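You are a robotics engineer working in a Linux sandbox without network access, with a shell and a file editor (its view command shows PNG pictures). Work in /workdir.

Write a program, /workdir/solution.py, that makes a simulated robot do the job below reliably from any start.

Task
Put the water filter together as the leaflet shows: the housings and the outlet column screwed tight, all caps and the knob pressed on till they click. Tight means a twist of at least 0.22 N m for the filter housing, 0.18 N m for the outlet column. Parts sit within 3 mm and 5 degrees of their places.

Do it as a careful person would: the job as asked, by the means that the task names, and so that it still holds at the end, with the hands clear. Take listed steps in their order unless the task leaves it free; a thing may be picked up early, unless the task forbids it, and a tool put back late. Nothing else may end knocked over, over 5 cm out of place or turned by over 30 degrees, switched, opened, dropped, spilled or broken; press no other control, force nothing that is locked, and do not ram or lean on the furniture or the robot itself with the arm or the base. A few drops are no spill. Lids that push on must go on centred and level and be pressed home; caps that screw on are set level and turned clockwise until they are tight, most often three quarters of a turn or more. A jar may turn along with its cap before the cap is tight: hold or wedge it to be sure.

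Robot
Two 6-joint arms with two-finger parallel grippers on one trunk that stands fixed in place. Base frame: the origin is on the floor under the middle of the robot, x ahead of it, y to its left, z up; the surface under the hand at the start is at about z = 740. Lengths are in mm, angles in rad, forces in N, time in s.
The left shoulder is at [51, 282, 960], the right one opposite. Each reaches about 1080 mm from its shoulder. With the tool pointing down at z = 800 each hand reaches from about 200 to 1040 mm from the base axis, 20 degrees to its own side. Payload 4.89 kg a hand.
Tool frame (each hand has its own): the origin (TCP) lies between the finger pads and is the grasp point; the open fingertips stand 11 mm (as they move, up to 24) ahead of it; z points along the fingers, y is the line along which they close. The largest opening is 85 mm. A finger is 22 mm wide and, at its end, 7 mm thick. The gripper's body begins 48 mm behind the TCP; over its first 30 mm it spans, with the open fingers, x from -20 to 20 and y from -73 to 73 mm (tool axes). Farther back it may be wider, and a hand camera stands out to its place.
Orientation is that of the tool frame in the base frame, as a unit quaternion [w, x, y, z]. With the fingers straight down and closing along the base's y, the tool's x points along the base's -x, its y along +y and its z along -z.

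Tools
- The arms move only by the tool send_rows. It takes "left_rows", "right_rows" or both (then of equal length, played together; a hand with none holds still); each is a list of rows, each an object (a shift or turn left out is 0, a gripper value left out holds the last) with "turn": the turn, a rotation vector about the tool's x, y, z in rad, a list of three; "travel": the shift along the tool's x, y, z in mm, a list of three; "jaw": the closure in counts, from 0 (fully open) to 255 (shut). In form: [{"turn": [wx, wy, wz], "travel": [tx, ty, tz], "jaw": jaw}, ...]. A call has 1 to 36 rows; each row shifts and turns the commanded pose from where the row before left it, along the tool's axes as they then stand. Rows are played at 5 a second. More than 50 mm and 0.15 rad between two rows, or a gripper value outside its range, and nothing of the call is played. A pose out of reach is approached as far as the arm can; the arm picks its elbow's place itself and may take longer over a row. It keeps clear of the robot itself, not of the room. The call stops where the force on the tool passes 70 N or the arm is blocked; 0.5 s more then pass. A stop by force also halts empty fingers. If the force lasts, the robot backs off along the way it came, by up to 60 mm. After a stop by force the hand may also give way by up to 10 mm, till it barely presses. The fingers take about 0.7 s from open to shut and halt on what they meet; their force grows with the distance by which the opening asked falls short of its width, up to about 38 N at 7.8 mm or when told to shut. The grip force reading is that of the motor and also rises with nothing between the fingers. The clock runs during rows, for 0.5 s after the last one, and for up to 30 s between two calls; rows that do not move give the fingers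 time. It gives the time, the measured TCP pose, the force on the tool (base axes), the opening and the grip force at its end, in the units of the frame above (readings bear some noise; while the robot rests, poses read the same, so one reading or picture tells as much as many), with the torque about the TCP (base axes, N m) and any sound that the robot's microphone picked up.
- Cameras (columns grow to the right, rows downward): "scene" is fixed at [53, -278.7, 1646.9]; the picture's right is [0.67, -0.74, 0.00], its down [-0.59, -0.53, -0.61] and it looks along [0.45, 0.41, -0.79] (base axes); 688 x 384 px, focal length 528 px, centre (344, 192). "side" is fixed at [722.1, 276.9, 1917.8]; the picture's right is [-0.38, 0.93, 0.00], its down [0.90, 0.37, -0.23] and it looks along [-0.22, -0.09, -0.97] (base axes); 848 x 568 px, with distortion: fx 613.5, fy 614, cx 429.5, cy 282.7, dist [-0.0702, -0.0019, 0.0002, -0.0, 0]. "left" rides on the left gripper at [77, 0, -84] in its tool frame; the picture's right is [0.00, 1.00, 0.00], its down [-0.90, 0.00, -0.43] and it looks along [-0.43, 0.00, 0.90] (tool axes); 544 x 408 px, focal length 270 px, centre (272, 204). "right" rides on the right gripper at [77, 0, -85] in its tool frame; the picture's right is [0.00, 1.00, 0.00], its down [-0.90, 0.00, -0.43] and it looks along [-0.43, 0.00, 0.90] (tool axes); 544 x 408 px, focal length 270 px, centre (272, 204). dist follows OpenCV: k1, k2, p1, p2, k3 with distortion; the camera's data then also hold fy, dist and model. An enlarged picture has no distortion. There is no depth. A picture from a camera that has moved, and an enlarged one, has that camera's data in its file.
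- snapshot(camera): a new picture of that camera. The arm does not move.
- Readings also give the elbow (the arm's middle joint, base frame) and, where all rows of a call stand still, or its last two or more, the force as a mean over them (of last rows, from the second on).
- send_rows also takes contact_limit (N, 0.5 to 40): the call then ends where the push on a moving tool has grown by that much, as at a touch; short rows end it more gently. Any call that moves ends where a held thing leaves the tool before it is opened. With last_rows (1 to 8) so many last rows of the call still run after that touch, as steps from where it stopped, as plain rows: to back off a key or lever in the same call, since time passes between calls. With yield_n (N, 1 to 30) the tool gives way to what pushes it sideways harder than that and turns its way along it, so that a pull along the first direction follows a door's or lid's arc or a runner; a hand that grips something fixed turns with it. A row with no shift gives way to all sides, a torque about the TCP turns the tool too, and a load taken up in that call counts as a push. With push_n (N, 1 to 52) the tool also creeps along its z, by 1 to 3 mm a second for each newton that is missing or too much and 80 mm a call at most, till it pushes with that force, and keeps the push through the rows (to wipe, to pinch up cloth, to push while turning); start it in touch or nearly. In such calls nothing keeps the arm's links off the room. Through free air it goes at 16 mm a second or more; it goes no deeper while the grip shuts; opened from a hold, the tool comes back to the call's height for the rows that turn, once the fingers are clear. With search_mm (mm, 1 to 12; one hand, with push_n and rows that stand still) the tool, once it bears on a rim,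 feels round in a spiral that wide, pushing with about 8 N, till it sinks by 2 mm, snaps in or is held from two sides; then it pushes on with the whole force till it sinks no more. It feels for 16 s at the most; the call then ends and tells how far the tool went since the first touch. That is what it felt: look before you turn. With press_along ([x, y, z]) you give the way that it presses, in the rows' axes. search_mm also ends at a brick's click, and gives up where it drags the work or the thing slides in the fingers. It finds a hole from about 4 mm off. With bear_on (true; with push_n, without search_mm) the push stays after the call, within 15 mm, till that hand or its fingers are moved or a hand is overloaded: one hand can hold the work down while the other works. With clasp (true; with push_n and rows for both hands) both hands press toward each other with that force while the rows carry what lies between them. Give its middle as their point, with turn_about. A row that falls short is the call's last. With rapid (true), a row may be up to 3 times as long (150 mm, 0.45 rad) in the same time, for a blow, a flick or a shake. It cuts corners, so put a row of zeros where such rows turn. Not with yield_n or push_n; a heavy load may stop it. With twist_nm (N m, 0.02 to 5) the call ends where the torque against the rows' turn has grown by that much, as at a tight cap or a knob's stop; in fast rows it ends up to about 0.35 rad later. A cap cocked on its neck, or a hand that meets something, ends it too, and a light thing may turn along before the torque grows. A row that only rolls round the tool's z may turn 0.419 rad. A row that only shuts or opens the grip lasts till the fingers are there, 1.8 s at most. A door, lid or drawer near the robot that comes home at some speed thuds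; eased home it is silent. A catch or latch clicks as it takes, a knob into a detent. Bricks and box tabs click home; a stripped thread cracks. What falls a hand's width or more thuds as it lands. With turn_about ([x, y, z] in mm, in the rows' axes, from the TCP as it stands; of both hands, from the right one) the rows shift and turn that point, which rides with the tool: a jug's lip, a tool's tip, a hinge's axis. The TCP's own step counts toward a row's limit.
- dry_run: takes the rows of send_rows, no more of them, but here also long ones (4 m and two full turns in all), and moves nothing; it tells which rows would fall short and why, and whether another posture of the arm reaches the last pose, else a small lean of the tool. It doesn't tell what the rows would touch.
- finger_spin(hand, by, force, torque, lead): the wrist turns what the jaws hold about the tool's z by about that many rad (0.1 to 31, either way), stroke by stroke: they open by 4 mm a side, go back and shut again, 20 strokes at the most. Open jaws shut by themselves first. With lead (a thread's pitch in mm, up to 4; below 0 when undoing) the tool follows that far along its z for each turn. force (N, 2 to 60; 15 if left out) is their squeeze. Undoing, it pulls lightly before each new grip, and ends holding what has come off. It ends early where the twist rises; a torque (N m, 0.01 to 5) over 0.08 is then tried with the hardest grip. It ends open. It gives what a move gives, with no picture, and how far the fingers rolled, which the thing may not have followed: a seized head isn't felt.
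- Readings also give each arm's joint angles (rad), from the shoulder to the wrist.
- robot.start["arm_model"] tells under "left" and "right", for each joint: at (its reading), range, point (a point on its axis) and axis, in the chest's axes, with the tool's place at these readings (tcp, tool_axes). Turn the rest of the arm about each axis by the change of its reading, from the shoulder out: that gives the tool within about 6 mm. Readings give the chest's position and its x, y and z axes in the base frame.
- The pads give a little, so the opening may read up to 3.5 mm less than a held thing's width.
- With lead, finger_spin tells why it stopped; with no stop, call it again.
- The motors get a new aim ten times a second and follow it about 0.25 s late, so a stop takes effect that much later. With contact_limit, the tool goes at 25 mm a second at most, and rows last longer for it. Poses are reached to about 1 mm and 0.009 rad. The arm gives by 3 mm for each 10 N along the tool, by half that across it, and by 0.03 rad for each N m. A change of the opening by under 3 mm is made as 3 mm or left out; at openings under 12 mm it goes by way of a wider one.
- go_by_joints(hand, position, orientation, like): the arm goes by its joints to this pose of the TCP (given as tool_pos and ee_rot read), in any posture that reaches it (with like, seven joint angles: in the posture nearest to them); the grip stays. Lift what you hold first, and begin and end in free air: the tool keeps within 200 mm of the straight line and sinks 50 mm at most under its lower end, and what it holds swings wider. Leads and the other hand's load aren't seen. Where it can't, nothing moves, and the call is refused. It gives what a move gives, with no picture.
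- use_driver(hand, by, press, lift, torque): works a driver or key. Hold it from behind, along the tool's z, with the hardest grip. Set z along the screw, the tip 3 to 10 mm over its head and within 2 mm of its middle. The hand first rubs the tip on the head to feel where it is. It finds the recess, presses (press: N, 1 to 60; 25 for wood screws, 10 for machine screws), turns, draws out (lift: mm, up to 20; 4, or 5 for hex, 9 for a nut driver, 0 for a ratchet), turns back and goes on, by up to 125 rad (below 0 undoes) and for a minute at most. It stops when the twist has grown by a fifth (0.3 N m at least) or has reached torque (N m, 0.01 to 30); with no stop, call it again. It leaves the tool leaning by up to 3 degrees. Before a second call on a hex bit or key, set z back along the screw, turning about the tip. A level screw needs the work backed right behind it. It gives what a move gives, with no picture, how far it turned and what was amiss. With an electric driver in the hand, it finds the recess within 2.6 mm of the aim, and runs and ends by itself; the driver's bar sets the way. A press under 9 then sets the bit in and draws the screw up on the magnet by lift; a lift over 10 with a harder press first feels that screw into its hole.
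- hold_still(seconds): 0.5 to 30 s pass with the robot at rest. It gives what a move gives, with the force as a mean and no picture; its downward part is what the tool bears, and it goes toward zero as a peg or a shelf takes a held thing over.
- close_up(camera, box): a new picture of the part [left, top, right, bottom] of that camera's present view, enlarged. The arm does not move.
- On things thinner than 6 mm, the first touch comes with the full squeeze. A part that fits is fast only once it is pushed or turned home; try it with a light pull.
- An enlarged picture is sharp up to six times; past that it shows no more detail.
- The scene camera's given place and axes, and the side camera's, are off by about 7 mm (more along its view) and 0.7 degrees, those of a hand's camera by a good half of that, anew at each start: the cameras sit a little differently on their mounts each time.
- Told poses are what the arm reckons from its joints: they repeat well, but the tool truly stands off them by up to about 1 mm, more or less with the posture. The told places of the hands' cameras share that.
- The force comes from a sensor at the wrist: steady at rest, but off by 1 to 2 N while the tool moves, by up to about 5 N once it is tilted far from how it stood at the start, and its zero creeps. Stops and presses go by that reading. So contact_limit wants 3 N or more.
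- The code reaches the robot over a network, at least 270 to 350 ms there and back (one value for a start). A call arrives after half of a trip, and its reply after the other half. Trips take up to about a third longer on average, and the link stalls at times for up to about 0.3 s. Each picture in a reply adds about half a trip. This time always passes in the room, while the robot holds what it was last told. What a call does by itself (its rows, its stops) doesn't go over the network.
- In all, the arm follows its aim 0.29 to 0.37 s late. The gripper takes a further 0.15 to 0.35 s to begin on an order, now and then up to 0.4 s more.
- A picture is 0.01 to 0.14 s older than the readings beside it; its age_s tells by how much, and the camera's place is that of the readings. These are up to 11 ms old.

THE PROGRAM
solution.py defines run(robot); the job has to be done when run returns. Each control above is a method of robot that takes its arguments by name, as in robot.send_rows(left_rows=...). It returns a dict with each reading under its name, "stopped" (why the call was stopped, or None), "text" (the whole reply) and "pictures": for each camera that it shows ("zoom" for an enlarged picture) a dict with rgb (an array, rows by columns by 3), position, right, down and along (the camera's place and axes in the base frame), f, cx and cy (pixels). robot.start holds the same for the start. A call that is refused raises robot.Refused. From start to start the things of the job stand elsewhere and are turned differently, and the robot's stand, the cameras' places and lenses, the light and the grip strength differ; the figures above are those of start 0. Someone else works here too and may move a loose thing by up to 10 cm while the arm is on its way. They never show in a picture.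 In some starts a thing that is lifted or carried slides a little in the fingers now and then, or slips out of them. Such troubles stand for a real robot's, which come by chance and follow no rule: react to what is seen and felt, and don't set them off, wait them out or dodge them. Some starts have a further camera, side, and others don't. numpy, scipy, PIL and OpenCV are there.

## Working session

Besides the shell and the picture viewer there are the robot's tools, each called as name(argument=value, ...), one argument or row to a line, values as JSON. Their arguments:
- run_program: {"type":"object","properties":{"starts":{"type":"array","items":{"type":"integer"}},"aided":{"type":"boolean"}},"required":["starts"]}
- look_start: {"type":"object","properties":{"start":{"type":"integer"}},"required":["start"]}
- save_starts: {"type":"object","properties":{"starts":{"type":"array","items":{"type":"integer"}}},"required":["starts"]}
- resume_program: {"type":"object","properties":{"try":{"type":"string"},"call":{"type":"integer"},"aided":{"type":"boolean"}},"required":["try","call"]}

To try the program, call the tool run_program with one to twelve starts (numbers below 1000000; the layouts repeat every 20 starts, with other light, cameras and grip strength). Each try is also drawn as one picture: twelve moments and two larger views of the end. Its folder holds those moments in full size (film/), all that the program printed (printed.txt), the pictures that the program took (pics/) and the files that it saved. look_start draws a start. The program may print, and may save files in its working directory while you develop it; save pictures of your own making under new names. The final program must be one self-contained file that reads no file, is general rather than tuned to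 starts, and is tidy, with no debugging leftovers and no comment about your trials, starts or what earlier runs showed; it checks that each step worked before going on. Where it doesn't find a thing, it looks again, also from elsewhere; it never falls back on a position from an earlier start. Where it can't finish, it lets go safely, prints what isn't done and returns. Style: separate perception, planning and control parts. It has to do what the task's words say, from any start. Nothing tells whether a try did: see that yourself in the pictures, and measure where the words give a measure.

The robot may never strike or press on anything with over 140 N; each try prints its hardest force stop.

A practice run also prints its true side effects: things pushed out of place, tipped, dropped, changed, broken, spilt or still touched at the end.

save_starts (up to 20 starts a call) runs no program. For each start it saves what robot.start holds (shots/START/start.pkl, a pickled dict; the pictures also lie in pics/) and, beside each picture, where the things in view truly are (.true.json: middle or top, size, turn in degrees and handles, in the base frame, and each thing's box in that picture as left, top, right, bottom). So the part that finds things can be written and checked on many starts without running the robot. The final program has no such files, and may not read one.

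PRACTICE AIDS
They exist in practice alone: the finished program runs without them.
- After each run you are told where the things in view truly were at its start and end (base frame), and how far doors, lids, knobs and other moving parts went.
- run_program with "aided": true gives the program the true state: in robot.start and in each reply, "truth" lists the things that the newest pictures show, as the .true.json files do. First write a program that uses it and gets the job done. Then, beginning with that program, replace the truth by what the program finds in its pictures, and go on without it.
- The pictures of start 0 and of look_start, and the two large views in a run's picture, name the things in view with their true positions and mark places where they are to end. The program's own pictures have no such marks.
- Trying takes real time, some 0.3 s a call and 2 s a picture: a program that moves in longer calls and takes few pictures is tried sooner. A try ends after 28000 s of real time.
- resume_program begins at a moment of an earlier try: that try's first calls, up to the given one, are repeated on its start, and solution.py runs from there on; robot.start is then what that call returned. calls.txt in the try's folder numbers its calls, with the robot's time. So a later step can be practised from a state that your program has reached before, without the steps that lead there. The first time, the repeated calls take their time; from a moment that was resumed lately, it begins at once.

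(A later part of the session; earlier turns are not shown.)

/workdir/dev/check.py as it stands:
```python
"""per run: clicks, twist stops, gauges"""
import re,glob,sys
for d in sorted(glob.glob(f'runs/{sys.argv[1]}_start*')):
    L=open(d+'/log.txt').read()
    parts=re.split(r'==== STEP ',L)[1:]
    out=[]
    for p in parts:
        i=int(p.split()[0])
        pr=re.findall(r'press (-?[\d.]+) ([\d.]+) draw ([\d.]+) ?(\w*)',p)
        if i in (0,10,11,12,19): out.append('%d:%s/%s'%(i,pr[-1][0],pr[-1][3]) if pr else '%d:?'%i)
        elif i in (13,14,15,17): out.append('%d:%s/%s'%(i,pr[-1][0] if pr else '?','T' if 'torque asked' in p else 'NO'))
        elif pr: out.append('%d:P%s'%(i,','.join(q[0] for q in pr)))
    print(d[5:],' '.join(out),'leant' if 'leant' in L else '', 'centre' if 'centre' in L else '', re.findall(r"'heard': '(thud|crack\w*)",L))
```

run_program(
  starts=[91,92,94,95,96,97,98,99,101,105,106,107],
)

```text
start 91: the program ran to its end; ended at 1522 s after 548 calls; force stops 0; side effects: none; picture: runs/043_start91/film.png
truly, at the start (base frame, mm): filter base middle [449.0, 197.0, 764.0], turned 91.0 degrees; housing seal middle [338.0, 272.0, 758.0], turned -97.0 degrees; riser pipe middle [462.0, -124.0, 798.0], turned -86.0 degrees; sediment cartridge middle [446.0, 451.0, 776.0], turned -148.0 degrees; housing seal middle [327.0, 185.0, 758.0], turned -97.0 degrees; riser pipe middle [507.0, -121.0, 798.0], turned -86.0 degrees; carbon cartridge middle [224.0, 190.0, 776.0], turned 7.0 degrees; housing seal middle [316.0, 97.0, 758.0], turned -97.0 degrees; riser pipe middle [552.0, -118.0, 798.0], turned -86.0 degrees; resin cartridge middle [542.0, 334.0, 776.0], turned 7.0 degrees; outlet washer middle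 [307.0, 31.0, 758.0], turned -97.0 degrees; filter spout middle [304.0, -126.0, 760.0], turned 31.0 degrees; retainer cap middle [333.0, -275.0, 748.0], turned -80.0 degrees; filter housing middle [284.0, 407.0, 769.0], turned -13.0 degrees; retainer cap middle [510.0, -235.0, 748.0], turned 159.0 degrees; filter housing middle [282.0, 549.0, 769.0], turned -138.0 degrees
truly, at the end (base frame, mm): filter base middle [449.0, 198.0, 764.0], turned 90.0 degrees; housing seal middle [449.0, 270.0, 774.0], turned -68.0 degrees; riser pipe middle [449.0, 97.0, 824.0], turned -71.0 degrees; sediment cartridge middle [449.0, 98.0, 825.0], turned 151.0 degrees; housing seal middle [448.0, 98.0, 774.0], turned -112.0 degrees; riser pipe middle [449.0, 184.0, 824.0], turned -57.0 degrees; carbon cartridge middle [448.0, 184.0, 825.0], turned 22.0 degrees; housing seal middle [448.0, 184.0, 774.0], turned -113.0 degrees; riser pipe middle [448.0, 270.0, 824.0], turned -53.0 degrees; resin cartridge middle [448.0, 270.0, 825.0], turned 7.0 degrees; outlet washer middle [448.0, 342.0, 774.0], turned -83.0 degrees; filter spout middle [487.0, 343.0, 912.0], turned 91.0 degrees; retainer cap middle [448.0, 270.0, 870.0], turned 43.0 degrees; filter housing middle [449.0, 98.0, 834.0], turned -162.0 degrees; retainer cap middle [449.0, 97.0, 870.0], turned 174.0 degrees; filter housing middle [448.0, 270.0, 834.0], turned -121.0 degrees
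The filter is put together.
calls 548 clock 1522.1 real 3082

start 92: the program ran to its end; ended at 1914 s after 706 calls; force stops 0; side effects: none; picture: runs/043_start92/film.png
truly, at the start (base frame, mm): filter base middle [595.0, 281.0, 764.0], turned -96.0 degrees; housing seal middle [403.0, 338.0, 758.0], turned -90.0 degrees; riser pipe middle [467.0, -96.0, 798.0], turned -53.0 degrees; sediment cartridge middle [327.0, 389.0, 776.0], turned -77.0 degrees; housing seal middle [403.0, 250.0, 758.0], turned -90.0 degrees; riser pipe middle [503.0, -69.0, 798.0], turned -53.0 degrees; carbon cartridge middle [327.0, 580.0, 776.0], turned -83.0 degrees; housing seal middle [403.0, 162.0, 758.0], turned -90.0 degrees; riser pipe middle [539.0, -42.0, 798.0], turned -53.0 degrees; resin cartridge middle [322.0, 469.0, 776.0], turned -147.0 degrees; outlet washer middle [403.0, 95.0, 758.0], turned -90.0 degrees; filter spout middle [390.0, -197.0, 760.0], turned -79.0 degrees; retainer cap middle [350.0, -17.0, 748.0], turned -145.0 degrees; filter housing middle [442.0, 664.0, 769.0], turned -153.0 degrees; retainer cap middle [659.0, -157.0, 748.0], turned -178.0 degrees; filter housing middle [574.0, 558.0, 769.0], turned -96.0 degrees
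truly, at the end (base frame, mm): filter base middle [596.0, 280.0, 764.0], turned -96.0 degrees; housing seal middle [597.0, 294.0, 774.0], turned -105.0 degrees; riser pipe middle [597.0, 294.0, 824.0], turned 6.0 degrees; sediment cartridge middle [606.0, 380.0, 825.0], turned -93.0 degrees; housing seal middle [606.0, 380.0, 774.0], turned -87.0 degrees; riser pipe middle [588.0, 209.0, 824.0], turned -38.0 degrees; carbon cartridge middle [597.0, 294.0, 825.0], turned -143.0 degrees; housing seal middle [588.0, 209.0, 774.0], turned -75.0 degrees; riser pipe middle [606.0, 380.0, 824.0], turned 3.0 degrees; resin cartridge middle [588.0, 209.0, 825.0], turned -29.0 degrees; outlet washer middle [581.0, 136.0, 774.0], turned 14.0 degrees; filter spout middle [542.0, 140.0, 912.0], turned -95.0 degrees; retainer cap middle [606.0, 380.0, 870.0], turned -89.0 degrees; filter housing middle [588.0, 209.0, 834.0], turned -40.0 degrees; retainer cap middle [588.0, 209.0, 870.0], turned -163.0 degrees; filter housing middle [606.0, 380.0, 834.0], turned -37.0 degrees
Trying again: the resin cartridge has slipped out.
Trying again: the left arm did not get there: the way is barred.
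Trying again: the housing is not where it was.
Trying again: the spout is not where it was.
The filter is put together.
calls 706 clock 1913.5 real 3350

start 94: the program ran to its end; ended at 1448 s after 528 calls; force stops 1, the hardest at 70 N; side effects: none; picture: runs/043_start94/film.png
truly, at the start (base frame, mm): filter base middle [436.0, 108.0, 764.0], turned -90.0 degrees; housing seal middle [303.0, 238.0, 758.0], turned -90.0 degrees; riser pipe middle [530.0, -106.0, 798.0], turned -69.0 degrees; sediment cartridge middle [452.0, 359.0, 776.0], turned -18.0 degrees; housing seal middle [303.0, 150.0, 758.0], turned -90.0 degrees; riser pipe middle [572.0, -90.0, 798.0], turned -69.0 degrees; carbon cartridge middle [446.0, 440.0, 776.0], turned -49.0 degrees; housing seal middle [303.0, 62.0, 758.0], turned -90.0 degrees; riser pipe middle [614.0, -74.0, 798.0], turned -69.0 degrees; resin cartridge middle [373.0, 391.0, 776.0], turned -82.0 degrees; outlet washer middle [303.0, -5.0, 758.0], turned -90.0 degrees; filter spout middle [286.0, -192.0, 760.0], turned -158.0 degrees; retainer cap middle [535.0, -246.0, 748.0], turned -50.0 degrees; filter housing middle [227.0, 421.0, 769.0], turned 45.0 degrees; retainer cap middle [284.0, -285.0, 748.0], turned 11.0 degrees; filter housing middle [263.0, 329.0, 769.0], turned 5.0 degrees
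truly, at the end (base frame, mm): filter base middle [435.0, 108.0, 764.0], turned -90.0 degrees; housing seal middle [435.0, 37.0, 774.0], turned -63.0 degrees; riser pipe middle [435.0, 37.0, 824.0], turned -69.0 degrees; sediment cartridge middle [435.0, 209.0, 825.0], turned -48.0 degrees; housing seal middle [435.0, 122.0, 774.0], turned -90.0 degrees; riser pipe middle [435.0, 122.0, 824.0], turned -55.0 degrees; carbon cartridge middle [434.0, 123.0, 825.0], turned -92.0 degrees; housing seal middle [435.0, 209.0, 774.0], turned -59.0 degrees; riser pipe middle [435.0, 208.0, 824.0], turned -53.0 degrees; resin cartridge middle [435.0, 37.0, 825.0], turned -129.0 degrees; outlet washer middle [435.0, -37.0, 774.0], turned 23.0 degrees; filter spout middle [396.0, -36.0, 912.0], turned -92.0 degrees; retainer cap middle [435.0, 208.0, 870.0], turned -16.0 degrees; filter housing middle [435.0, 122.0, 834.0], turned -160.0 degrees; retainer cap middle [435.0, 37.0, 870.0], turned -18.0 degrees; filter housing middle [435.0, 208.0, 834.0], turned -154.0 degrees
The filter is put together.
calls 528 clock 1448.2 real 2827

start 95: the program ran to its end; ended at 1440 s after 528 calls; force stops 0; side effects: none; picture: runs/043_start95/film.png
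truly, at the start (base frame, mm): filter base middle [521.0, 164.0, 764.0], turned -89.0 degrees; housing seal middle [312.0, 260.0, 758.0], turned -91.0 degrees; riser pipe middle [459.0, -79.0, 798.0], turned -94.0 degrees; sediment cartridge middle [425.0, 402.0, 776.0], turned -20.0 degrees; housing seal middle [310.0, 172.0, 758.0], turned -91.0 degrees; riser pipe middle [504.0, -82.0, 798.0], turned -94.0 degrees; carbon cartridge middle [529.0, 583.0, 776.0], turned -34.0 degrees; housing seal middle [308.0, 84.0, 758.0], turned -91.0 degrees; riser pipe middle [548.0, -84.0, 798.0], turned -94.0 degrees; resin cartridge middle [695.0, 591.0, 776.0], turned 74.0 degrees; outlet washer middle [306.0, 17.0, 758.0], turned -91.0 degrees; filter spout middle [661.0, -235.0, 760.0], turned 69.0 degrees; retainer cap middle [388.0, -91.0, 748.0], turned -9.0 degrees; filter housing middle [542.0, 473.0, 769.0], turned -167.0 degrees; retainer cap middle [270.0, -56.0, 748.0], turned -90.0 degrees; filter housing middle [314.0, 601.0, 769.0], turned -105.0 degrees
truly, at the end (base frame, mm): filter base middle [521.0, 164.0, 764.0], turned -89.0 degrees; housing seal middle [522.0, 93.0, 774.0], turned -31.0 degrees; riser pipe middle [520.0, 178.0, 824.0], turned -66.0 degrees; sediment cartridge middle [519.0, 264.0, 825.0], turned -35.0 degrees; housing seal middle [518.0, 265.0, 774.0], turned -77.0 degrees; riser pipe middle [522.0, 92.0, 824.0], turned -78.0 degrees; carbon cartridge middle [520.0, 178.0, 825.0], turned 11.0 degrees; housing seal middle [520.0, 179.0, 774.0], turned -76.0 degrees; riser pipe middle [519.0, 264.0, 824.0], turned -64.0 degrees; resin cartridge middle [522.0, 92.0, 825.0], turned 119.0 degrees; outlet washer middle [523.0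, 20.0, 774.0], turned 23.0 degrees; filter spout middle [485.0, 19.0, 912.0], turned -90.0 degrees; retainer cap middle [519.0, 264.0, 870.0], turned 36.0 degrees; filter housing middle [519.0, 264.0, 834.0], turned -21.0 degrees; retainer cap middle [522.0, 92.0, 870.0], turned -60.0 degrees; filter housing middle [522.0, 92.0, 834.0], turned -165.0 degrees
The filter is put together.
calls 528 clock 1439.4 real 2648

start 96: the program ran to its end; ended at 1413 s after 533 calls; force stops 0; side effects: none; picture: runs/043_start96/film.png
truly, at the start (base frame, mm): filter base middle [622.0, 203.0, 764.0], turned -101.0 degrees; housing seal middle [456.0, 312.0, 758.0], turned -89.0 degrees; riser pipe middle [599.0, -32.0, 798.0], turned -97.0 degrees; sediment cartridge middle [632.0, 668.0, 776.0], turned -176.0 degrees; housing seal middle [458.0, 224.0, 758.0], turned -89.0 degrees; riser pipe middle [643.0, -37.0, 798.0], turned -97.0 degrees; carbon cartridge middle [492.0, 633.0, 776.0], turned 117.0 degrees; housing seal middle [460.0, 136.0, 758.0], turned -89.0 degrees; riser pipe middle [688.0, -43.0, 798.0], turned -97.0 degrees; resin cartridge middle [361.0, 281.0, 776.0], turned 166.0 degrees; outlet washer middle [462.0, 69.0, 758.0], turned -89.0 degrees; filter spout middle [528.0, -144.0, 760.0], turned 17.0 degrees; retainer cap middle [474.0, -22.0, 748.0], turned -115.0 degrees; filter housing middle [493.0, 534.0, 769.0], turned 153.0 degrees; retainer cap middle [381.0, -86.0, 748.0], turned 30.0 degrees; filter housing middle [356.0, 510.0, 768.0], turned -24.0 degrees
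truly, at the end (base frame, mm): filter base middle [622.0, 203.0, 764.0], turned -101.0 degrees; housing seal middle [608.0, 132.0, 774.0], turned -119.0 degrees; riser pipe middle [641.0, 301.0, 824.0], turned -67.0 degrees; sediment cartridge middle [641.0, 301.0, 825.0], turned -116.0 degrees; housing seal middle [625.0, 217.0, 774.0], turned -85.0 degrees; riser pipe middle [625.0, 217.0, 824.0], turned -66.0 degrees; carbon cartridge middle [625.0, 216.0, 825.0], turned 74.0 degrees; housing seal middle [640.0, 302.0, 774.0], turned -57.0 degrees; riser pipe middle [609.0, 132.0, 824.0], turned -82.0 degrees; resin cartridge middle [609.0, 132.0, 825.0], turned 151.0 degrees; outlet washer middle [595.0, 61.0, 774.0], turned 14.0 degrees; filter spout middle [557.0, 68.0, 912.0], turned -101.0 degrees; retainer cap middle [625.0, 217.0, 870.0], turned -85.0 degrees; filter housing middle [625.0, 217.0, 834.0], turned -23.0 degrees; retainer cap middle [641.0, 301.0, 870.0], turned 75.0 degrees; filter housing middle [608.0, 132.0, 834.0], turned -156.0 degrees
The filter is put together.
calls 533 clock 1413.1 real 2773

start 97: the program ran to its end; ended at 1461 s after 553 calls; force stops 0; side effects: none; picture: runs/043_start97/film.png
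truly, at the start (base frame, mm): filter base middle [464.0, 168.0, 764.0], turned -87.0 degrees; housing seal middle [301.0, 257.0, 758.0], turned -88.0 degrees; riser pipe middle [402.0, -62.0, 798.0], turned -88.0 degrees; sediment cartridge middle [403.0, 430.0, 776.0], turned -135.0 degrees; housing seal middle [305.0, 169.0, 758.0], turned -88.0 degrees; riser pipe middle [447.0, -61.0, 798.0], turned -88.0 degrees; carbon cartridge middle [302.0, 496.0, 776.0], turned -113.0 degrees; housing seal middle [309.0, 81.0, 758.0], turned -88.0 degrees; riser pipe middle [492.0, -59.0, 798.0], turned -88.0 degrees; resin cartridge middle [482.0, 444.0, 776.0], turned 61.0 degrees; outlet washer middle [312.0, 14.0, 758.0], turned -88.0 degrees; filter spout middle [321.0, -106.0, 760.0], turned 20.0 degrees; retainer cap middle [521.0, -198.0, 748.0], turned -98.0 degrees; filter housing middle [373.0, 598.0, 769.0], turned 136.0 degrees; retainer cap middle [416.0, -211.0, 748.0], turned -91.0 degrees; filter housing middle [560.0, 602.0, 769.0], turned -162.0 degrees
truly, at the end (base frame, mm): filter base middle [464.0, 168.0, 764.0], turned -87.0 degrees; housing seal middle [467.0, 95.0, 774.0], turned -7.0 degrees; riser pipe middle [459.0, 267.0, 824.0], turned -43.0 degrees; sediment cartridge middle [460.0, 267.0, 825.0], turned -165.0 degrees; housing seal middle [459.0, 268.0, 774.0], turned -73.0 degrees; riser pipe middle [467.0, 96.0, 824.0], turned -71.0 degrees; carbon cartridge middle [463.0, 182.0, 825.0], turned -174.0 degrees; housing seal middle [463.0, 182.0, 774.0], turned -71.0 degrees; riser pipe middle [463.0, 182.0, 824.0], turned -74.0 degrees; resin cartridge middle [468.0, 96.0, 825.0], turned 16.0 degrees; outlet washer middle [471.0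, 23.0, 774.0], turned 28.0 degrees; filter spout middle [432.0, 21.0, 912.0], turned -87.0 degrees; retainer cap middle [459.0, 267.0, 870.0], turned -53.0 degrees; filter housing middle [463.0, 182.0, 834.0], turned -153.0 degrees; retainer cap middle [463.0, 182.0, 870.0], turned -46.0 degrees; filter housing middle [467.0, 96.0, 834.0], turned -54.0 degrees
Trying again: the inlet cap is not where it was.
The filter is put together.
calls 553 clock 1460.8 real 2827

start 98: the program ran to its end; ended at 2007 s after 749 calls; force stops 0; side effects: none; picture: runs/043_start98/film.png
truly, at the start (base frame, mm): filter base middle [597.0, 94.0, 764.0], turned -88.0 degrees; housing seal middle [442.0, 168.0, 758.0], turned -86.0 degrees; riser pipe middle [558.0, -135.0, 798.0], turned -90.0 degrees; sediment cartridge middle [528.0, 325.0, 776.0], turned -96.0 degrees; housing seal middle [447.0, 80.0, 758.0], turned -86.0 degrees; riser pipe middle [603.0, -135.0, 798.0], turned -90.0 degrees; carbon cartridge middle [600.0, 337.0, 776.0], turned -91.0 degrees; housing seal middle [452.0, -7.0, 758.0], turned -86.0 degrees; riser pipe middle [648.0, -135.0, 798.0], turned -90.0 degrees; resin cartridge middle [651.0, 596.0, 776.0], turned 133.0 degrees; outlet washer middle [457.0, -74.0, 758.0], turned -86.0 degrees; filter spout middle [597.0, -194.0, 760.0], turned -91.0 degrees; retainer cap middle [690.0, 109.0, 748.0], turned 1.0 degrees; filter housing middle [379.0, 444.0, 769.0], turned 152.0 degrees; retainer cap middle [370.0, 77.0, 748.0], turned -87.0 degrees; filter housing middle [490.0, 462.0, 769.0], turned 91.0 degrees
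truly, at the end (base frame, mm): filter base middle [596.0, 94.0, 764.0], turned -88.0 degrees; housing seal middle [596.0, 108.0, 774.0], turned -90.0 degrees; riser pipe middle [600.0, 22.0, 824.0], turned -76.0 degrees; sediment cartridge middle [592.0, 194.0, 825.0], turned 174.0 degrees; housing seal middle [592.0, 193.0, 774.0], turned -55.0 degrees; riser pipe middle [596.0, 108.0, 824.0], turned -75.0 degrees; carbon cartridge middle [596.0, 109.0, 825.0], turned -106.0 degrees; housing seal middle [600.0, 23.0, 774.0], turned -86.0 degrees; riser pipe middle [592.0, 194.0, 824.0], turned -65.0 degrees; resin cartridge middle [600.0, 22.0, 825.0], turned 44.0 degrees; outlet washer middle [602.0, -51.0, 774.0], turned 31.0 degrees; filter spout middle [564.0, -52.0, 912.0], turned -89.0 degrees; retainer cap middle [596.0, 108.0, 870.0], turned 17.0 degrees; filter housing middle [600.0, 22.0, 834.0], turned 166.0 degrees; retainer cap middle [600.0, 22.0, 870.0], turned -95.0 degrees; filter housing middle [596.0, 108.0, 834.0], turned 145.0 degrees
Trying again: the riser pipe has slipped out.
Trying again: the sediment cartridge is not where it was.
Trying again: the retainer cap has slipped out.
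Trying again: the housing has slipped out.
The filter is put together.
calls 749 clock 2006.9 real 3490

start 99: the program ran to its end; ended at 1355 s after 523 calls; force stops 0; side effects: none; picture: runs/043_start99/film.png
truly, at the start (base frame, mm): filter base middle [538.0, 196.0, 764.0], turned -85.0 degrees; housing seal middle [418.0, 313.0, 758.0], turned -91.0 degrees; riser pipe middle [497.0, -54.0, 798.0], turned -93.0 degrees; sediment cartridge middle [323.0, 320.0, 776.0], turned -153.0 degrees; housing seal middle [417.0, 225.0, 758.0], turned -91.0 degrees; riser pipe middle [542.0, -57.0, 798.0], turned -93.0 degrees; carbon cartridge middle [615.0, 653.0, 776.0], turned 134.0 degrees; housing seal middle [416.0, 137.0, 758.0], turned -91.0 degrees; riser pipe middle [587.0, -59.0, 798.0], turned -93.0 degrees; resin cartridge middle [462.0, 552.0, 776.0], turned 6.0 degrees; outlet washer middle [415.0, 70.0, 758.0], turned -91.0 degrees; filter spout middle [609.0, -163.0, 760.0], turned -7.0 degrees; retainer cap middle [416.0, -207.0, 748.0], turned 126.0 degrees; filter housing middle [357.0, 583.0, 769.0], turned 149.0 degrees; retainer cap middle [368.0, 1.0, 748.0], turned 72.0 degrees; filter housing middle [505.0, 471.0, 769.0], turned -178.0 degrees
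truly, at the end (base frame, mm): filter base middle [538.0, 196.0, 764.0], turned -85.0 degrees; housing seal middle [545.0, 124.0, 774.0], turned -120.0 degrees; riser pipe middle [545.0, 124.0, 824.0], turned -80.0 degrees; sediment cartridge middle [530.0, 296.0, 825.0], turned -168.0 degrees; housing seal middle [537.0, 210.0, 774.0], turned -91.0 degrees; riser pipe middle [537.0, 210.0, 824.0], turned -78.0 degrees; carbon cartridge middle [537.0, 210.0, 825.0], turned -166.0 degrees; housing seal middle [530.0, 296.0, 774.0], turned -76.0 degrees; riser pipe middle [530.0, 295.0, 824.0], turned -62.0 degrees; resin cartridge middle [544.0, 125.0, 825.0], turned -39.0 degrees; outlet washer middle [550.0, 52.0, 774.0], turned 24.0 degrees; filter spout middle [512.0, 48.0, 912.0], turned -86.0 degrees; retainer cap middle [545.0, 124.0, 870.0], turned -160.0 degrees; filter housing middle [544.0, 124.0, 834.0], turned -160.0 degrees; retainer cap middle [537.0, 210.0, 870.0], turned 118.0 degrees; filter housing middle [530.0, 295.0, 834.0], turned -9.0 degrees
The filter is put together.
calls 523 clock 1354.6 real 2670

start 101: the program ran to its end; ended at 2088 s after 736 calls; force stops 0; side effects: none; picture: runs/043_start101/film.png
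truly, at the start (base frame, mm): filter base middle [582.0, 200.0, 764.0], turned -86.0 degrees; housing seal middle [440.0, 261.0, 758.0], turned -103.0 degrees; riser pipe middle [526.0, -22.0, 798.0], turned -100.0 degrees; sediment cartridge middle [325.0, 415.0, 776.0], turned -108.0 degrees; housing seal middle [420.0, 175.0, 758.0], turned -103.0 degrees; riser pipe middle [571.0, -29.0, 798.0], turned -100.0 degrees; carbon cartridge middle [662.0, 630.0, 776.0], turned 62.0 degrees; housing seal middle [400.0, 90.0, 758.0], turned -103.0 degrees; riser pipe middle [615.0, -37.0, 798.0], turned -100.0 degrees; resin cartridge middle [471.0, 656.0, 776.0], turned -80.0 degrees; outlet washer middle [384.0, 24.0, 758.0], turned -103.0 degrees; filter spout middle [526.0, -95.0, 760.0], turned -86.0 degrees; retainer cap middle [648.0, -226.0, 748.0], turned 49.0 degrees; filter housing middle [539.0, 482.0, 769.0], turned 102.0 degrees; retainer cap middle [764.0, -119.0, 748.0], turned 106.0 degrees; filter housing middle [422.0, 430.0, 769.0], turned 12.0 degrees
truly, at the end (base frame, mm): filter base middle [581.0, 200.0, 764.0], turned -86.0 degrees; housing seal middle [579.0, 214.0, 774.0], turned -108.0 degrees; riser pipe middle [585.0, 128.0, 824.0], turned -84.0 degrees; sediment cartridge middle [574.0, 299.0, 825.0], turned -137.0 degrees; housing seal middle [574.0, 300.0, 774.0], turned -88.0 degrees; riser pipe middle [575.0, 300.0, 824.0], turned -66.0 degrees; carbon cartridge middle [580.0, 214.0, 825.0], turned 92.0 degrees; housing seal middle [586.0, 128.0, 774.0], turned -89.0 degrees; riser pipe middle [580.0, 214.0, 824.0], turned -82.0 degrees; resin cartridge middle [585.0, 128.0, 825.0], turned -144.0 degrees; outlet washer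 middle [590.0, 55.0, 774.0], turned 30.0 degrees; filter spout middle [524.0, -80.0, 752.0], turned -166.0 degrees; retainer cap middle [580.0, 214.0, 870.0], turned 50.0 degrees; filter housing middle [574.0, 300.0, 834.0], turned -163.0 degrees; retainer cap middle [575.0, 300.0, 870.0], turned 136.0 degrees; filter housing middle [580.0, 214.0, 834.0], turned -171.0 degrees
Trying again: the spout has slipped out.
Trying again: the spout is not to be seen.
Trying again: the spout is out of reach.
Trying again: the spout is out of reach.
Stopped: the spout is out of reach. Not fitted: spout, knob.
calls 736 clock 2088.1 real 3433

start 105: the program ran to its end; ended at 1482 s after 560 calls; force stops 0; side effects: none; picture: runs/043_start105/film.png
truly, at the start (base frame, mm): filter base middle [517.0, 57.0, 764.0], turned -95.0 degrees; housing seal middle [376.0, 205.0, 758.0], turned -89.0 degrees; riser pipe middle [467.0, -214.0, 798.0], turned -86.0 degrees; sediment cartridge middle [296.0, 225.0, 776.0], turned 124.0 degrees; housing seal middle [377.0, 117.0, 758.0], turned -89.0 degrees; riser pipe middle [512.0, -210.0, 798.0], turned -86.0 degrees; carbon cartridge middle [420.0, 435.0, 776.0], turned -33.0 degrees; housing seal middle [378.0, 29.0, 758.0], turned -89.0 degrees; riser pipe middle [557.0, -207.0, 798.0], turned -86.0 degrees; resin cartridge middle [605.0, 339.0, 776.0], turned 21.0 degrees; outlet washer middle [379.0, -38.0, 758.0], turned -89.0 degrees; filter spout middle [342.0, -180.0, 760.0], turned -169.0 degrees; retainer cap middle [345.0, -295.0, 748.0], turned -64.0 degrees; filter housing middle [459.0, 323.0, 769.0], turned 10.0 degrees; retainer cap middle [467.0, -336.0, 748.0], turned -167.0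 degrees; filter housing middle [520.0, 472.0, 769.0], turned 110.0 degrees
truly, at the end (base frame, mm): filter base middle [517.0, 57.0, 764.0], turned -95.0 degrees; housing seal middle [518.0, 71.0, 774.0], turned -90.0 degrees; riser pipe middle [518.0, 71.0, 824.0], turned -85.0 degrees; sediment cartridge middle [525.0, 158.0, 825.0], turned 123.0 degrees; housing seal middle [525.0, 157.0, 774.0], turned -74.0 degrees; riser pipe middle [525.0, 157.0, 824.0], turned -67.0 degrees; carbon cartridge middle [519.0, 72.0, 825.0], turned -93.0 degrees; housing seal middle [511.0, -14.0, 774.0], turned -88.0 degrees; riser pipe middle [511.0, -14.0, 824.0], turned -71.0 degrees; resin cartridge middle [511.0, -15.0, 825.0], turned -9.0 degrees; outlet washer middle [506.0, -88.0, 774.0], turned 28.0 degrees; filter spout middle [467.0, -84.0, 912.0], turned -94.0 degrees; retainer cap middle [525.0, 157.0, 870.0], turned -19.0 degrees; filter housing middle [525.0, 157.0, 834.0], turned 166.0 degrees; retainer cap middle [511.0, -14.0, 870.0], turned -62.0 degrees; filter housing middle [511.0, -15.0, 834.0], turned -33.0 degrees
Trying again: the housing has slipped out.
Trying again: the housing is not where it was.
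The filter is put together.
calls 560 clock 1481.4 real 2814

start 106: the program ran to its end; ended at 1397 s after 540 calls; force stops 0; side effects: none; picture: runs/043_start106/film.png
truly, at the start (base frame, mm): filter base middle [516.0, 246.0, 764.0], turned -90.0 degrees; housing seal middle [412.0, 369.0, 758.0], turned -89.0 degrees; riser pipe middle [463.0, -40.0, 798.0], turned -60.0 degrees; sediment cartridge middle [485.0, 624.0, 776.0], turned 175.0 degrees; housing seal middle [413.0, 281.0, 758.0], turned -89.0 degrees; riser pipe middle [502.0, -18.0, 798.0], turned -60.0 degrees; carbon cartridge middle [381.0, 483.0, 776.0], turned 165.0 degrees; housing seal middle [414.0, 193.0, 758.0], turned -89.0 degrees; riser pipe middle [542.0, 5.0, 798.0], turned -60.0 degrees; resin cartridge middle [455.0, 485.0, 776.0], turned -94.0 degrees; outlet washer middle [415.0, 126.0, 758.0], turned -89.0 degrees; filter spout middle [362.0, -148.0, 760.0], turned 172.0 degrees; retainer cap middle [341.0, 73.0, 748.0], turned 28.0 degrees; filter housing middle [377.0, 622.0, 769.0], turned -69.0 degrees; retainer cap middle [453.0, -148.0, 748.0], turned -80.0 degrees; filter housing middle [322.0, 382.0, 769.0], turned 85.0 degrees
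truly, at the end (base frame, mm): filter base middle [516.0, 246.0, 764.0], turned -90.0 degrees; housing seal middle [516.0, 347.0, 774.0], turned -105.0 degrees; riser pipe middle [516.0, 174.0, 824.0], turned -47.0 degrees; sediment cartridge middle [516.0, 346.0, 825.0], turned 146.0 degrees; housing seal middle [515.0, 174.0, 774.0], turned -106.0 degrees; riser pipe middle [516.0, 260.0, 824.0], turned -46.0 degrees; carbon cartridge middle [516.0, 260.0, 825.0], turned 135.0 degrees; housing seal middle [516.0, 260.0, 774.0], turned -73.0 degrees; riser pipe middle [516.0, 346.0, 824.0], turned -16.0 degrees; resin cartridge middle [515.0, 175.0, 825.0], turned -139.0 degrees; outlet washer middle [515.0, 101.0, 774.0], turned 23.0 degrees; filter spout middle [477.0, 101.0, 912.0], turned -90.0 degrees; retainer cap middle [516.0, 174.0, 870.0], turned 27.0 degrees; filter housing middle [515.0, 174.0, 834.0], turned -147.0 degrees; retainer cap middle [516.0, 346.0, 870.0], turned -20.0 degrees; filter housing middle [516.0, 346.0, 834.0], turned -128.0 degrees
The filter is put together.
calls 540 clock 1397.1 real 2649

start 107: the program ran to its end; ended at 1449 s after 549 calls; force stops 0; side effects: none; picture: runs/043_start107/film.png
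truly, at the start (base frame, mm): filter base middle [450.0, 237.0, 764.0], turned -82.0 degrees; housing seal middle [295.0, 373.0, 758.0], turned -84.0 degrees; riser pipe middle [444.0, -2.0, 798.0], turned -82.0 degrees; sediment cartridge middle [637.0, 508.0, 776.0], turned 21.0 degrees; housing seal middle [303.0, 285.0, 758.0], turned -84.0 degrees; riser pipe middle [489.0, 4.0, 798.0], turned -82.0 degrees; carbon cartridge middle [194.0, 273.0, 776.0], turned -28.0 degrees; housing seal middle [312.0, 198.0, 758.0], turned -84.0 degrees; riser pipe middle [534.0, 10.0, 798.0], turned -82.0 degrees; resin cartridge middle [329.0, 486.0, 776.0], turned -10.0 degrees; outlet washer middle [319.0, 131.0, 758.0], turned -84.0 degrees; filter spout middle [450.0, -170.0, 760.0], turned 74.0 degrees; retainer cap middle [286.0, 59.0, 748.0], turned -103.0 degrees; filter housing middle [484.0, 495.0, 769.0], turned -148.0 degrees; retainer cap middle [334.0, -130.0, 748.0], turned 114.0 degrees; filter housing middle [292.0, 570.0, 769.0], turned 165.0 degrees
truly, at the end (base frame, mm): filter base middle [449.0, 237.0, 764.0], turned -82.0 degrees; housing seal middle [459.0, 165.0, 774.0], turned -73.0 degrees; riser pipe middle [448.0, 251.0, 824.0], turned -52.0 degrees; sediment cartridge middle [435.0, 336.0, 825.0], turned 21.0 degrees; housing seal middle [447.0, 251.0, 774.0], turned 8.0 degrees; riser pipe middle [436.0, 336.0, 824.0], turned -37.0 degrees; carbon cartridge middle [448.0, 250.0, 825.0], turned -14.0 degrees; housing seal middle [436.0, 336.0, 774.0], turned -56.0 degrees; riser pipe middle [460.0, 165.0, 824.0], turned -53.0 degrees; resin cartridge middle [460.0, 166.0, 825.0], turned -70.0 degrees; outlet washer middle [470.0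, 92.0, 774.0], turned 33.0 degrees; filter spout middle [431.0, 88.0, 911.0], turned -82.0 degrees; retainer cap middle [460.0, 165.0, 870.0], turned -44.0 degrees; filter housing middle [436.0, 336.0, 834.0], turned -4.0 degrees; retainer cap middle [448.0, 251.0, 870.0], turned 159.0 degrees; filter housing middle [448.0, 251.0, 834.0], turned -35.0 degrees
The filter is put together.
calls 549 clock 1448.8 real 2712
```

```bash
cd /workdir; python3 dev/check.py 043 | cut -c1-220; echo; awk '/STEP 18/{p=1} p' runs/043_start101/log.txt | cut -c1-220 | head -70
```

```text
043_start101 0:-0.6/snap 10:-0.8/snap 11:-1.1/snap 12:-0.9/snap 13:-0.3/T 14:-0.2/T 15:-0.4/T 17:-0.9/T   []
043_start105 0:-0.3/snap 10:-0.3/snap 11:-0.4/snap 12:-0.3/snap 13:0.0/T 14:0.0/T 15:-0.0/T 17:-0.4/T 19:-0.4/snap   []
043_start106 0:-0.5/snap 1:P-0.6 3:P-0.6 10:-0.6/snap 11:-0.7/snap 12:-0.7/snap 13:0.0/T 14:-0.1/T 15:-0.2/T 17:-0.9/T 19:-0.7/snap   []
043_start107 0:1.2/snap 3:P-0.3 10:-0.4/snap 11:-0.4/snap 12:-0.3/snap 13:0.3/T 14:0.4/T 15:0.3/T 17:-0.3/T 19:-0.1/snap   []
043_start91 0:-0.1/snap 10:-0.7/snap 11:-0.5/snap 12:-0.5/snap 13:0.2/T 14:-0.1/T 15:-0.0/T 17:-0.5/T 19:-0.5/snap   []
043_start92 0:-0.0/snap 1:P2.6,-0.5 10:-0.5/snap 11:-0.6/snap 12:-0.7/snap 13:0.1/T 14:0.2/T 15:0.3/T 17:-0.2/T 19:-0.4/snappopsnap   []
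043_start94 0:0.3/snap 10:-0.3/snap 11:-0.2/snap 12:0.0/snap 13:0.3/T 14:0.3/T 15:0.4/T 17:0.1/T 19:0.1/snap   []
043_start95 0:-0.5/snap 10:-0.7/snap 11:-0.5/snap 12:-0.7/snap 13:0.1/T 14:0.3/T 15:0.1/T 17:-0.4/T 19:-0.6/snap   []
043_start96 0:-0.0/snap 10:-0.4/snap 11:-0.1/snap 12:-0.4/snap 13:0.6/T 14:0.3/T 15:0.4/T 17:-0.1/T 19:-0.1/snap   []
043_start97 0:-0.6/snap 10:-0.6/snap 11:-0.5/snap 12:-0.6/snap 13:0.1/T 14:0.1/T 15:0.0/T 17:-0.6/T 19:-0.7/snap   []
043_start98 0:0.1/snap 10:-0.4/snap 11:-0.4/snap 12:-0.4/snap 13:0.2/T 14:0.3/T 15:0.3/T 16:P19.8,20.2,0.6,6.9 17:-0.4/T 19:-0.3/snap   []
043_start99 0:-0.2/snap 10:-0.4/snap 11:-0.4/snap 12:-0.5/snap 13:0.2/T 14:0.3/T 15:0.1/T 17:-0.4/T 19:-0.5/snap   []

c481 t1330 ==== STEP 18 spout real 2547 cpu 86 rss 432
c481 t1330 spout 146.0 left  [565. -93. 767.] 33/0 52.0 -> [589.  55. 918.] 32/0 cost 0.9 real 2547
c483 t1335    sight v073 [564.14 -92.35 740.71] d [-1.11  0.65 -0.02] dyaw 0.4 sup 0.79 scale 0.999
c487 t1343       send_rows {} {'stopped': 'stopped in row 3 (left hand): the held thing left the tool; the commanded pose is now the measured one'} [563.7, -92.5, 814.6] F [-1.2, -0.6, -0.9] open 0.0
c487 t1343 PRINT Trying again: the spout has slipped out.
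c494 t1356    guesses spout [696, -284, 751]/15:0.25 [678, 51, 749]/1:0.23 [619, -46, 754]/89:0.20 [564, -75, 761]/104:0.19
c500 t1382    inspect v074 3 [708, -285, 747]/89:0.25 rest [708, -285, 747]/89:0.25
c507 t1406    inspect v077 3 [687, 52, 755]/80:0.12 rest [687, 52, 755]/80:0.12
c513 t1426    inspect v080 3 [619, -46, 754]/91:0.11 rest [619, -46, 754]/91:0.11
c530 t1458    guesses spout [686, 236, 751]/24:0.25 [681, 91, 742]/7:0.18 [554, 34, 777]/104:0.17 [517, -25, 749]/93:0.17
c537 t1488    inspect v083 3 [695, 230, 749]/92:0.21 rest [695, 230, 749]/92:0.21
c543 t1508    inspect v086 3 [689, 86, 739]/86:0.15 rest [689, 86, 739]/86:0.15
c549 t1527    inspect v089 3 [555, 36, 781]/105:0.18 rest [555, 36, 781]/105:0.18
c549 t1527 PRINT Trying again: the spout is not to be seen.
c556 t1544    guesses spout [625, 34, 765]/84:0.30 [680, 83, 747]/9:0.23 [691, -295, 745]/14:0.23 [554, 33, 778]/108:0.16
c563 t1573    inspect v092 3 [627, 41, 785]/65:0.15 rest [627, 41, 785]/65:0.15
c569 t1593    inspect v095 3 [683, 82, 758]/143:0.09 rest [683, 82, 758]/143:0.09
c576 t1615    inspect v098 3 [709, -288, 750]/100:0.14 rest [709, -288, 750]/100:0.14
c594 t1650    guesses spout [696, -530, 749]/17:0.29 [623, 33, 776]/95:0.26 [694, -475, 748]/13:0.22 [557, 33, 765]/116:0.20
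c600 t1678    inspect v101 3 [701, -528, 751]/21:0.12 rest [701, -528, 751]/21:0.12
c607 t1699    inspect v104 3 [623, 33, 769]/93:0.25 rest [623, 33, 769]/93:0.25
c614 t1720    inspect v107 3 [701, -468, 760]/148:0.12 rest [701, -468, 760]/148:0.12
c614 t1720 NO MOVE
c614 t1720 PRINT Trying again: the spout is out of reach.
c621 t1738    guesses spout [679, 49, 750]/11:0.19 [553, 34, 774]/75:0.18 [624, 33, 770]/92:0.18 [680, 79, 753]/1:0.17
c627 t1762    inspect v110 3 [679, 50, 748]/18:0.22 rest [679, 50, 748]/18:0.22
c633 t1781    inspect v113 3 [555, 30, 752]/7:0.11 rest [555, 30, 752]/7:0.11
c639 t1801    inspect v116 3 [681, 86, 763]/137:0.08 rest [681, 86, 763]/137:0.08
c656 t1833    guesses spout [687, 281, 750]/10:0.27 [684, 158, 745]/14:0.23 [626, -43, 756]/102:0.21 [554, 33, 779]/74:0.15
c663 t1869    inspect v119 3 [692, 280, 745]/76:0.15 rest [692, 280, 745]/76:0.15
c669 t1886    inspect v122 3 [693, 160, 749]/82:0.21 rest [693, 160, 749]/82:0.21
c675 t1906    inspect v125 3 [626, -42, 756]/104:0.10 rest [626, -42, 756]/104:0.10
c675 t1906 NO MOVE
c675 t1906 PRINT Trying again: the spout is out of reach.
c681 t1918    guesses spout [689, 50, 750]/4:0.29 [626, -40, 759]/106:0.18 [557, 34, 772]/127:0.17 [621, 231, 784]/81:0.15
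c687 t1941    inspect v128 3 [690, 50, 752]/7:0.17 rest [690, 50, 752]/7:0.17
c693 t1959    inspect v131 3 [619, -45, 756]/82:0.07 rest [619, -45, 756]/82:0.07
c699 t1980    inspect v134 3 [556, 34, 775]/121:0.17 rest [556, 34, 775]/121:0.17
c716 t2010    guesses spout [702, -483, 751]/12:0.28 [626, 38, 781]/114:0.19 [606, 365, 772]/115:0.16 [626, -38, 763]/141:0.16
c722 t2040    inspect v137 3 [705, -479, 750]/2:0.21 rest [705, -479, 750]/0:0.21
c729 t2060    inspect v140 3 [606, 366, 770]/112:0.15 rest [606, 366, 770]/112:0.15
c735 t2080    inspect v143 3 [622, -42, 750]/17:0.07 rest [622, -42, 750]/17:0.07
c735 t2080 NO MOVE
c735 t2080 PRINT Stopped: the spout is out of reach. Not fitted: spout, knob.
c735 t2080 Traceback (most recent call last):
  File "solution.py", line 2668, in run
    job.do(steps[0])
    ~~~~~~^^^^^^^^^^
  File "solution.py", line 2770, in _do_logged
    _do(s, step)
    ~~~^^^^^^^^^
  File "solution.py", line 2642, in do
    on_guide = on_guide or self.fetch(step)
                           ~~~~~~~~~~^^^^^^
  File "solution.py", line 2622, in fetch
    raise trouble(f"the {step.kind.name} is {'out of reach' if parts else 'not to be seen'}")
<run_path>.NoWay: the spout is out of reach
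```

```bash
cd /workdir && grep -n -i -B6 -A6 "70 N\|force on the tool\|passed" runs/043_start94/all.txt | cut -c1-330 | head -40; echo; grep -n "stopped" runs/043_start94/log.txt | grep -v "touch\|twist" | cut -c1-300; awk '/STEP 18/{p=1} p' runs/043_start107/log.txt | cut -c1-200
```

```text
353-c444 t1158.6 real 2226 send_rows left 2 {} aim [434.8  36.5 945.5] at [435.2, 36.4, 945.4] F [-0.3, -0.3, -0.4] T [0.03, -0.04, -0.01] open 0.0 32.1 {}
354-c445 t1163.4 real 2230 send_rows left 17 {} aim [302.4   -4.4  827.17] at [302.1, -4.0, 826.9] F [0.1, -0.6, 0.7] T [0.08, 0.0, 0.01] open 47.9 0.0 {}
355-c447 t1165.2 real 2232 send_rows left 1 {} aim [301.82  -4.72 827.17] at [302.0, -4.0, 827.2] F [0.1, -0.2, 0.7] T [0.02, 0.01, 0.0] open 47.9 0.1 {}
356-c448 t1168.2 real 2236 send_rows left 10 {'contact_limit': 10.0} aim [301.82  -4.72 779.17] at [301.3, -4.0, 779.3] F [-0.1, -0.5, 0.7] T [0.07, -0.03, 0.0] open 47.9 0.1 {}
357-c449 t1169.8 real 2237 send_rows left 3 {'contact_limit': 5.0} aim [301.82  -4.72 774.53] at [301.8, -4.3, 774.7] F [-0.4, -0.2, 0.3] T [0.01, -0.07, 0.01] open 47.9 0.2 {}
358-c450 t1171.0 real 2238 send_rows left 1 {} aim [301.85  -5.14 779.  ] at [301.9, -4.1, 779.0] F [-0.3, -0.7, 0.0] T [0.09, -0.06, -0.01] open 47.9 0.0 {}
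359:c451 t1173.0 real 2239 send_rows left 1 {} aim [301.85  -5.14 779.  ] at [302.5, -4.4, 779.8] F [-0.2, -0.8, -0.2] T [0.11, -0.04, 0.0] open 28.6 0.0 {'stopped': 'stopped in row 1 (left hand): the force on the tool passed its limit at 70 N (the readings are from after the stop); the commanded pose is now the measured one'}
360-c452 t1174.6 real 2240 send_rows left 3 {} aim [302.5  -4.4 779.8] at [302.5, -4.4, 780.0] F [0.0, -0.6, -0.1] T [0.08, -0.02, 0.0] open 25.8 1.2 {}
361-c453 t1176.2 real 2242 send_rows left 3 {} aim [302.5  -4.4 827.8] at [301.7, -4.6, 828.5] F [-0.2, -0.4, -0.7] T [0.05, -0.04, -0.01] open 25.8 1.1 {}
362-c454 t1182.2 real 2247 send_rows left 23 {} aim [434.17 -38.   853.44] at [433.7, -38.3, 854.0] F [-0.2, -0.3, 0.5] T [0.03, -0.04, 0.01] open 25.8 1.6 {}
363-c457 t1184.7 real 2251 send_rows left 1 {} aim [434.2  -36.94 853.44] at [434.0, -37.3, 854.2] F [0.0, -0.7, 0.2] T [0.09, -0.02, 0.01] open 25.8 1.2 {}
364-c458 t1187.3 real 2254 send_rows left 8 {'contact_limit': 8.0} aim [434.2  -36.94 815.98] at [433.7, -37.3, 816.8] F [-0.1, -0.2, 0.3] T [0.03, -0.02, 0.02] open 25.8 1.0 {}
365-c459 t1188.5 real 2257 send_rows left 1 {} aim [434.54 -36.64 815.4 ] at [434.1, -36.4, 815.6] F [-0.1, -0.9, 0.7] T [0.13, -0.03, 0.02] open 25.8 1.5 {}

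199:c451 t1173       send_rows {} {'stopped': 'stopped in row 1 (left hand): the force on the tool passed its limit at 70 N (the readings are from after the stop); the commanded pose is now the measured one'} [302.5, -4.4, 779.8] F [-0.2, -0.8, -0.2] open 28.6
c500 t1342 ==== STEP 18 spout real 2523 cpu 87 rss 442
c500 t1342 spout 146.0 right  [ 413. -158.  766.] -44/-0 52.0 -> [470.  94. 918.] 159/0 cost 1.1 real 2523
c503 t1353    sight v076 [ 412.7  -158.33  740.23] d [0.01 0.13 0.06] dyaw -0.1 sup 0.72 scale 1.002
c508 t1362    take True 31.9
c510 t1368    held  v077 d [ 0.02 -0.26  0.09] turn [ 0.02 -0.16  0.14] sup 0.61 scale 1.000
c511 t1368    guide v078 d [-0.01  0.06  0.37] alone [-0.04  0.01  0.14] sup 0.68 scale 1.010
c519 t1383       send_rows {'contact_limit': 7.0} {'stopped': 'touch'} [470.7, 93.4, 918.4] F [0.3, -0.1, 1.8] open 31.9
c519 t1383    insert True foot 152.2 rest 152.0
c523 t1388    seated v079 d [-0.33  0.2   0.41] turn [ 0.4  -2.    0.04] sup 0.66 scale 1.000
c530 t1404 ==== STEP 19 knob real 2618 cpu 89 rss 442
c530 t1404 knob 146.0 right  [346.  23. 768.] 60/-0 50.0 -> [470.  94. 940.] 45/0 cost 0.6 real 2618
c532 t1410    sight v080 [344.72  23.05 740.27] d [-0.78  0.34 -0.  ] dyaw -0.0 sup 0.81 scale 1.000
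c536 t1418    take True 30.1
c538 t1424    held  v081 d [-0.07 -0.28 -0.01] turn [-0.15  0.1  -0.  ] sup 0.74 scale 0.999
c539 t1424    guide v082 d [-1.37 -0.24  0.23] alone [ 0.45 -0.14  0.22] sup 0.48 scale 1.006
c542 t1431    insert True foot 174.0 rest 176.0
c543 t1435       send_rows {'push_n': 36.0} {'heard': 'snap'} [470.0, 94.1, 935.1] F [-2.1, -4.0, 35.1] open 30.1
c547 t1444       send_rows {'contact_limit': 5.0} {'stopped': 'touch'} [469.3, 93.7, 956.3] F [0.5, -0.3, 1.9] open 0.0
c548 t1445    press -0.1 0.0 draw 0.0 snap
c548 t1445 PRINT The filter is put together.
```

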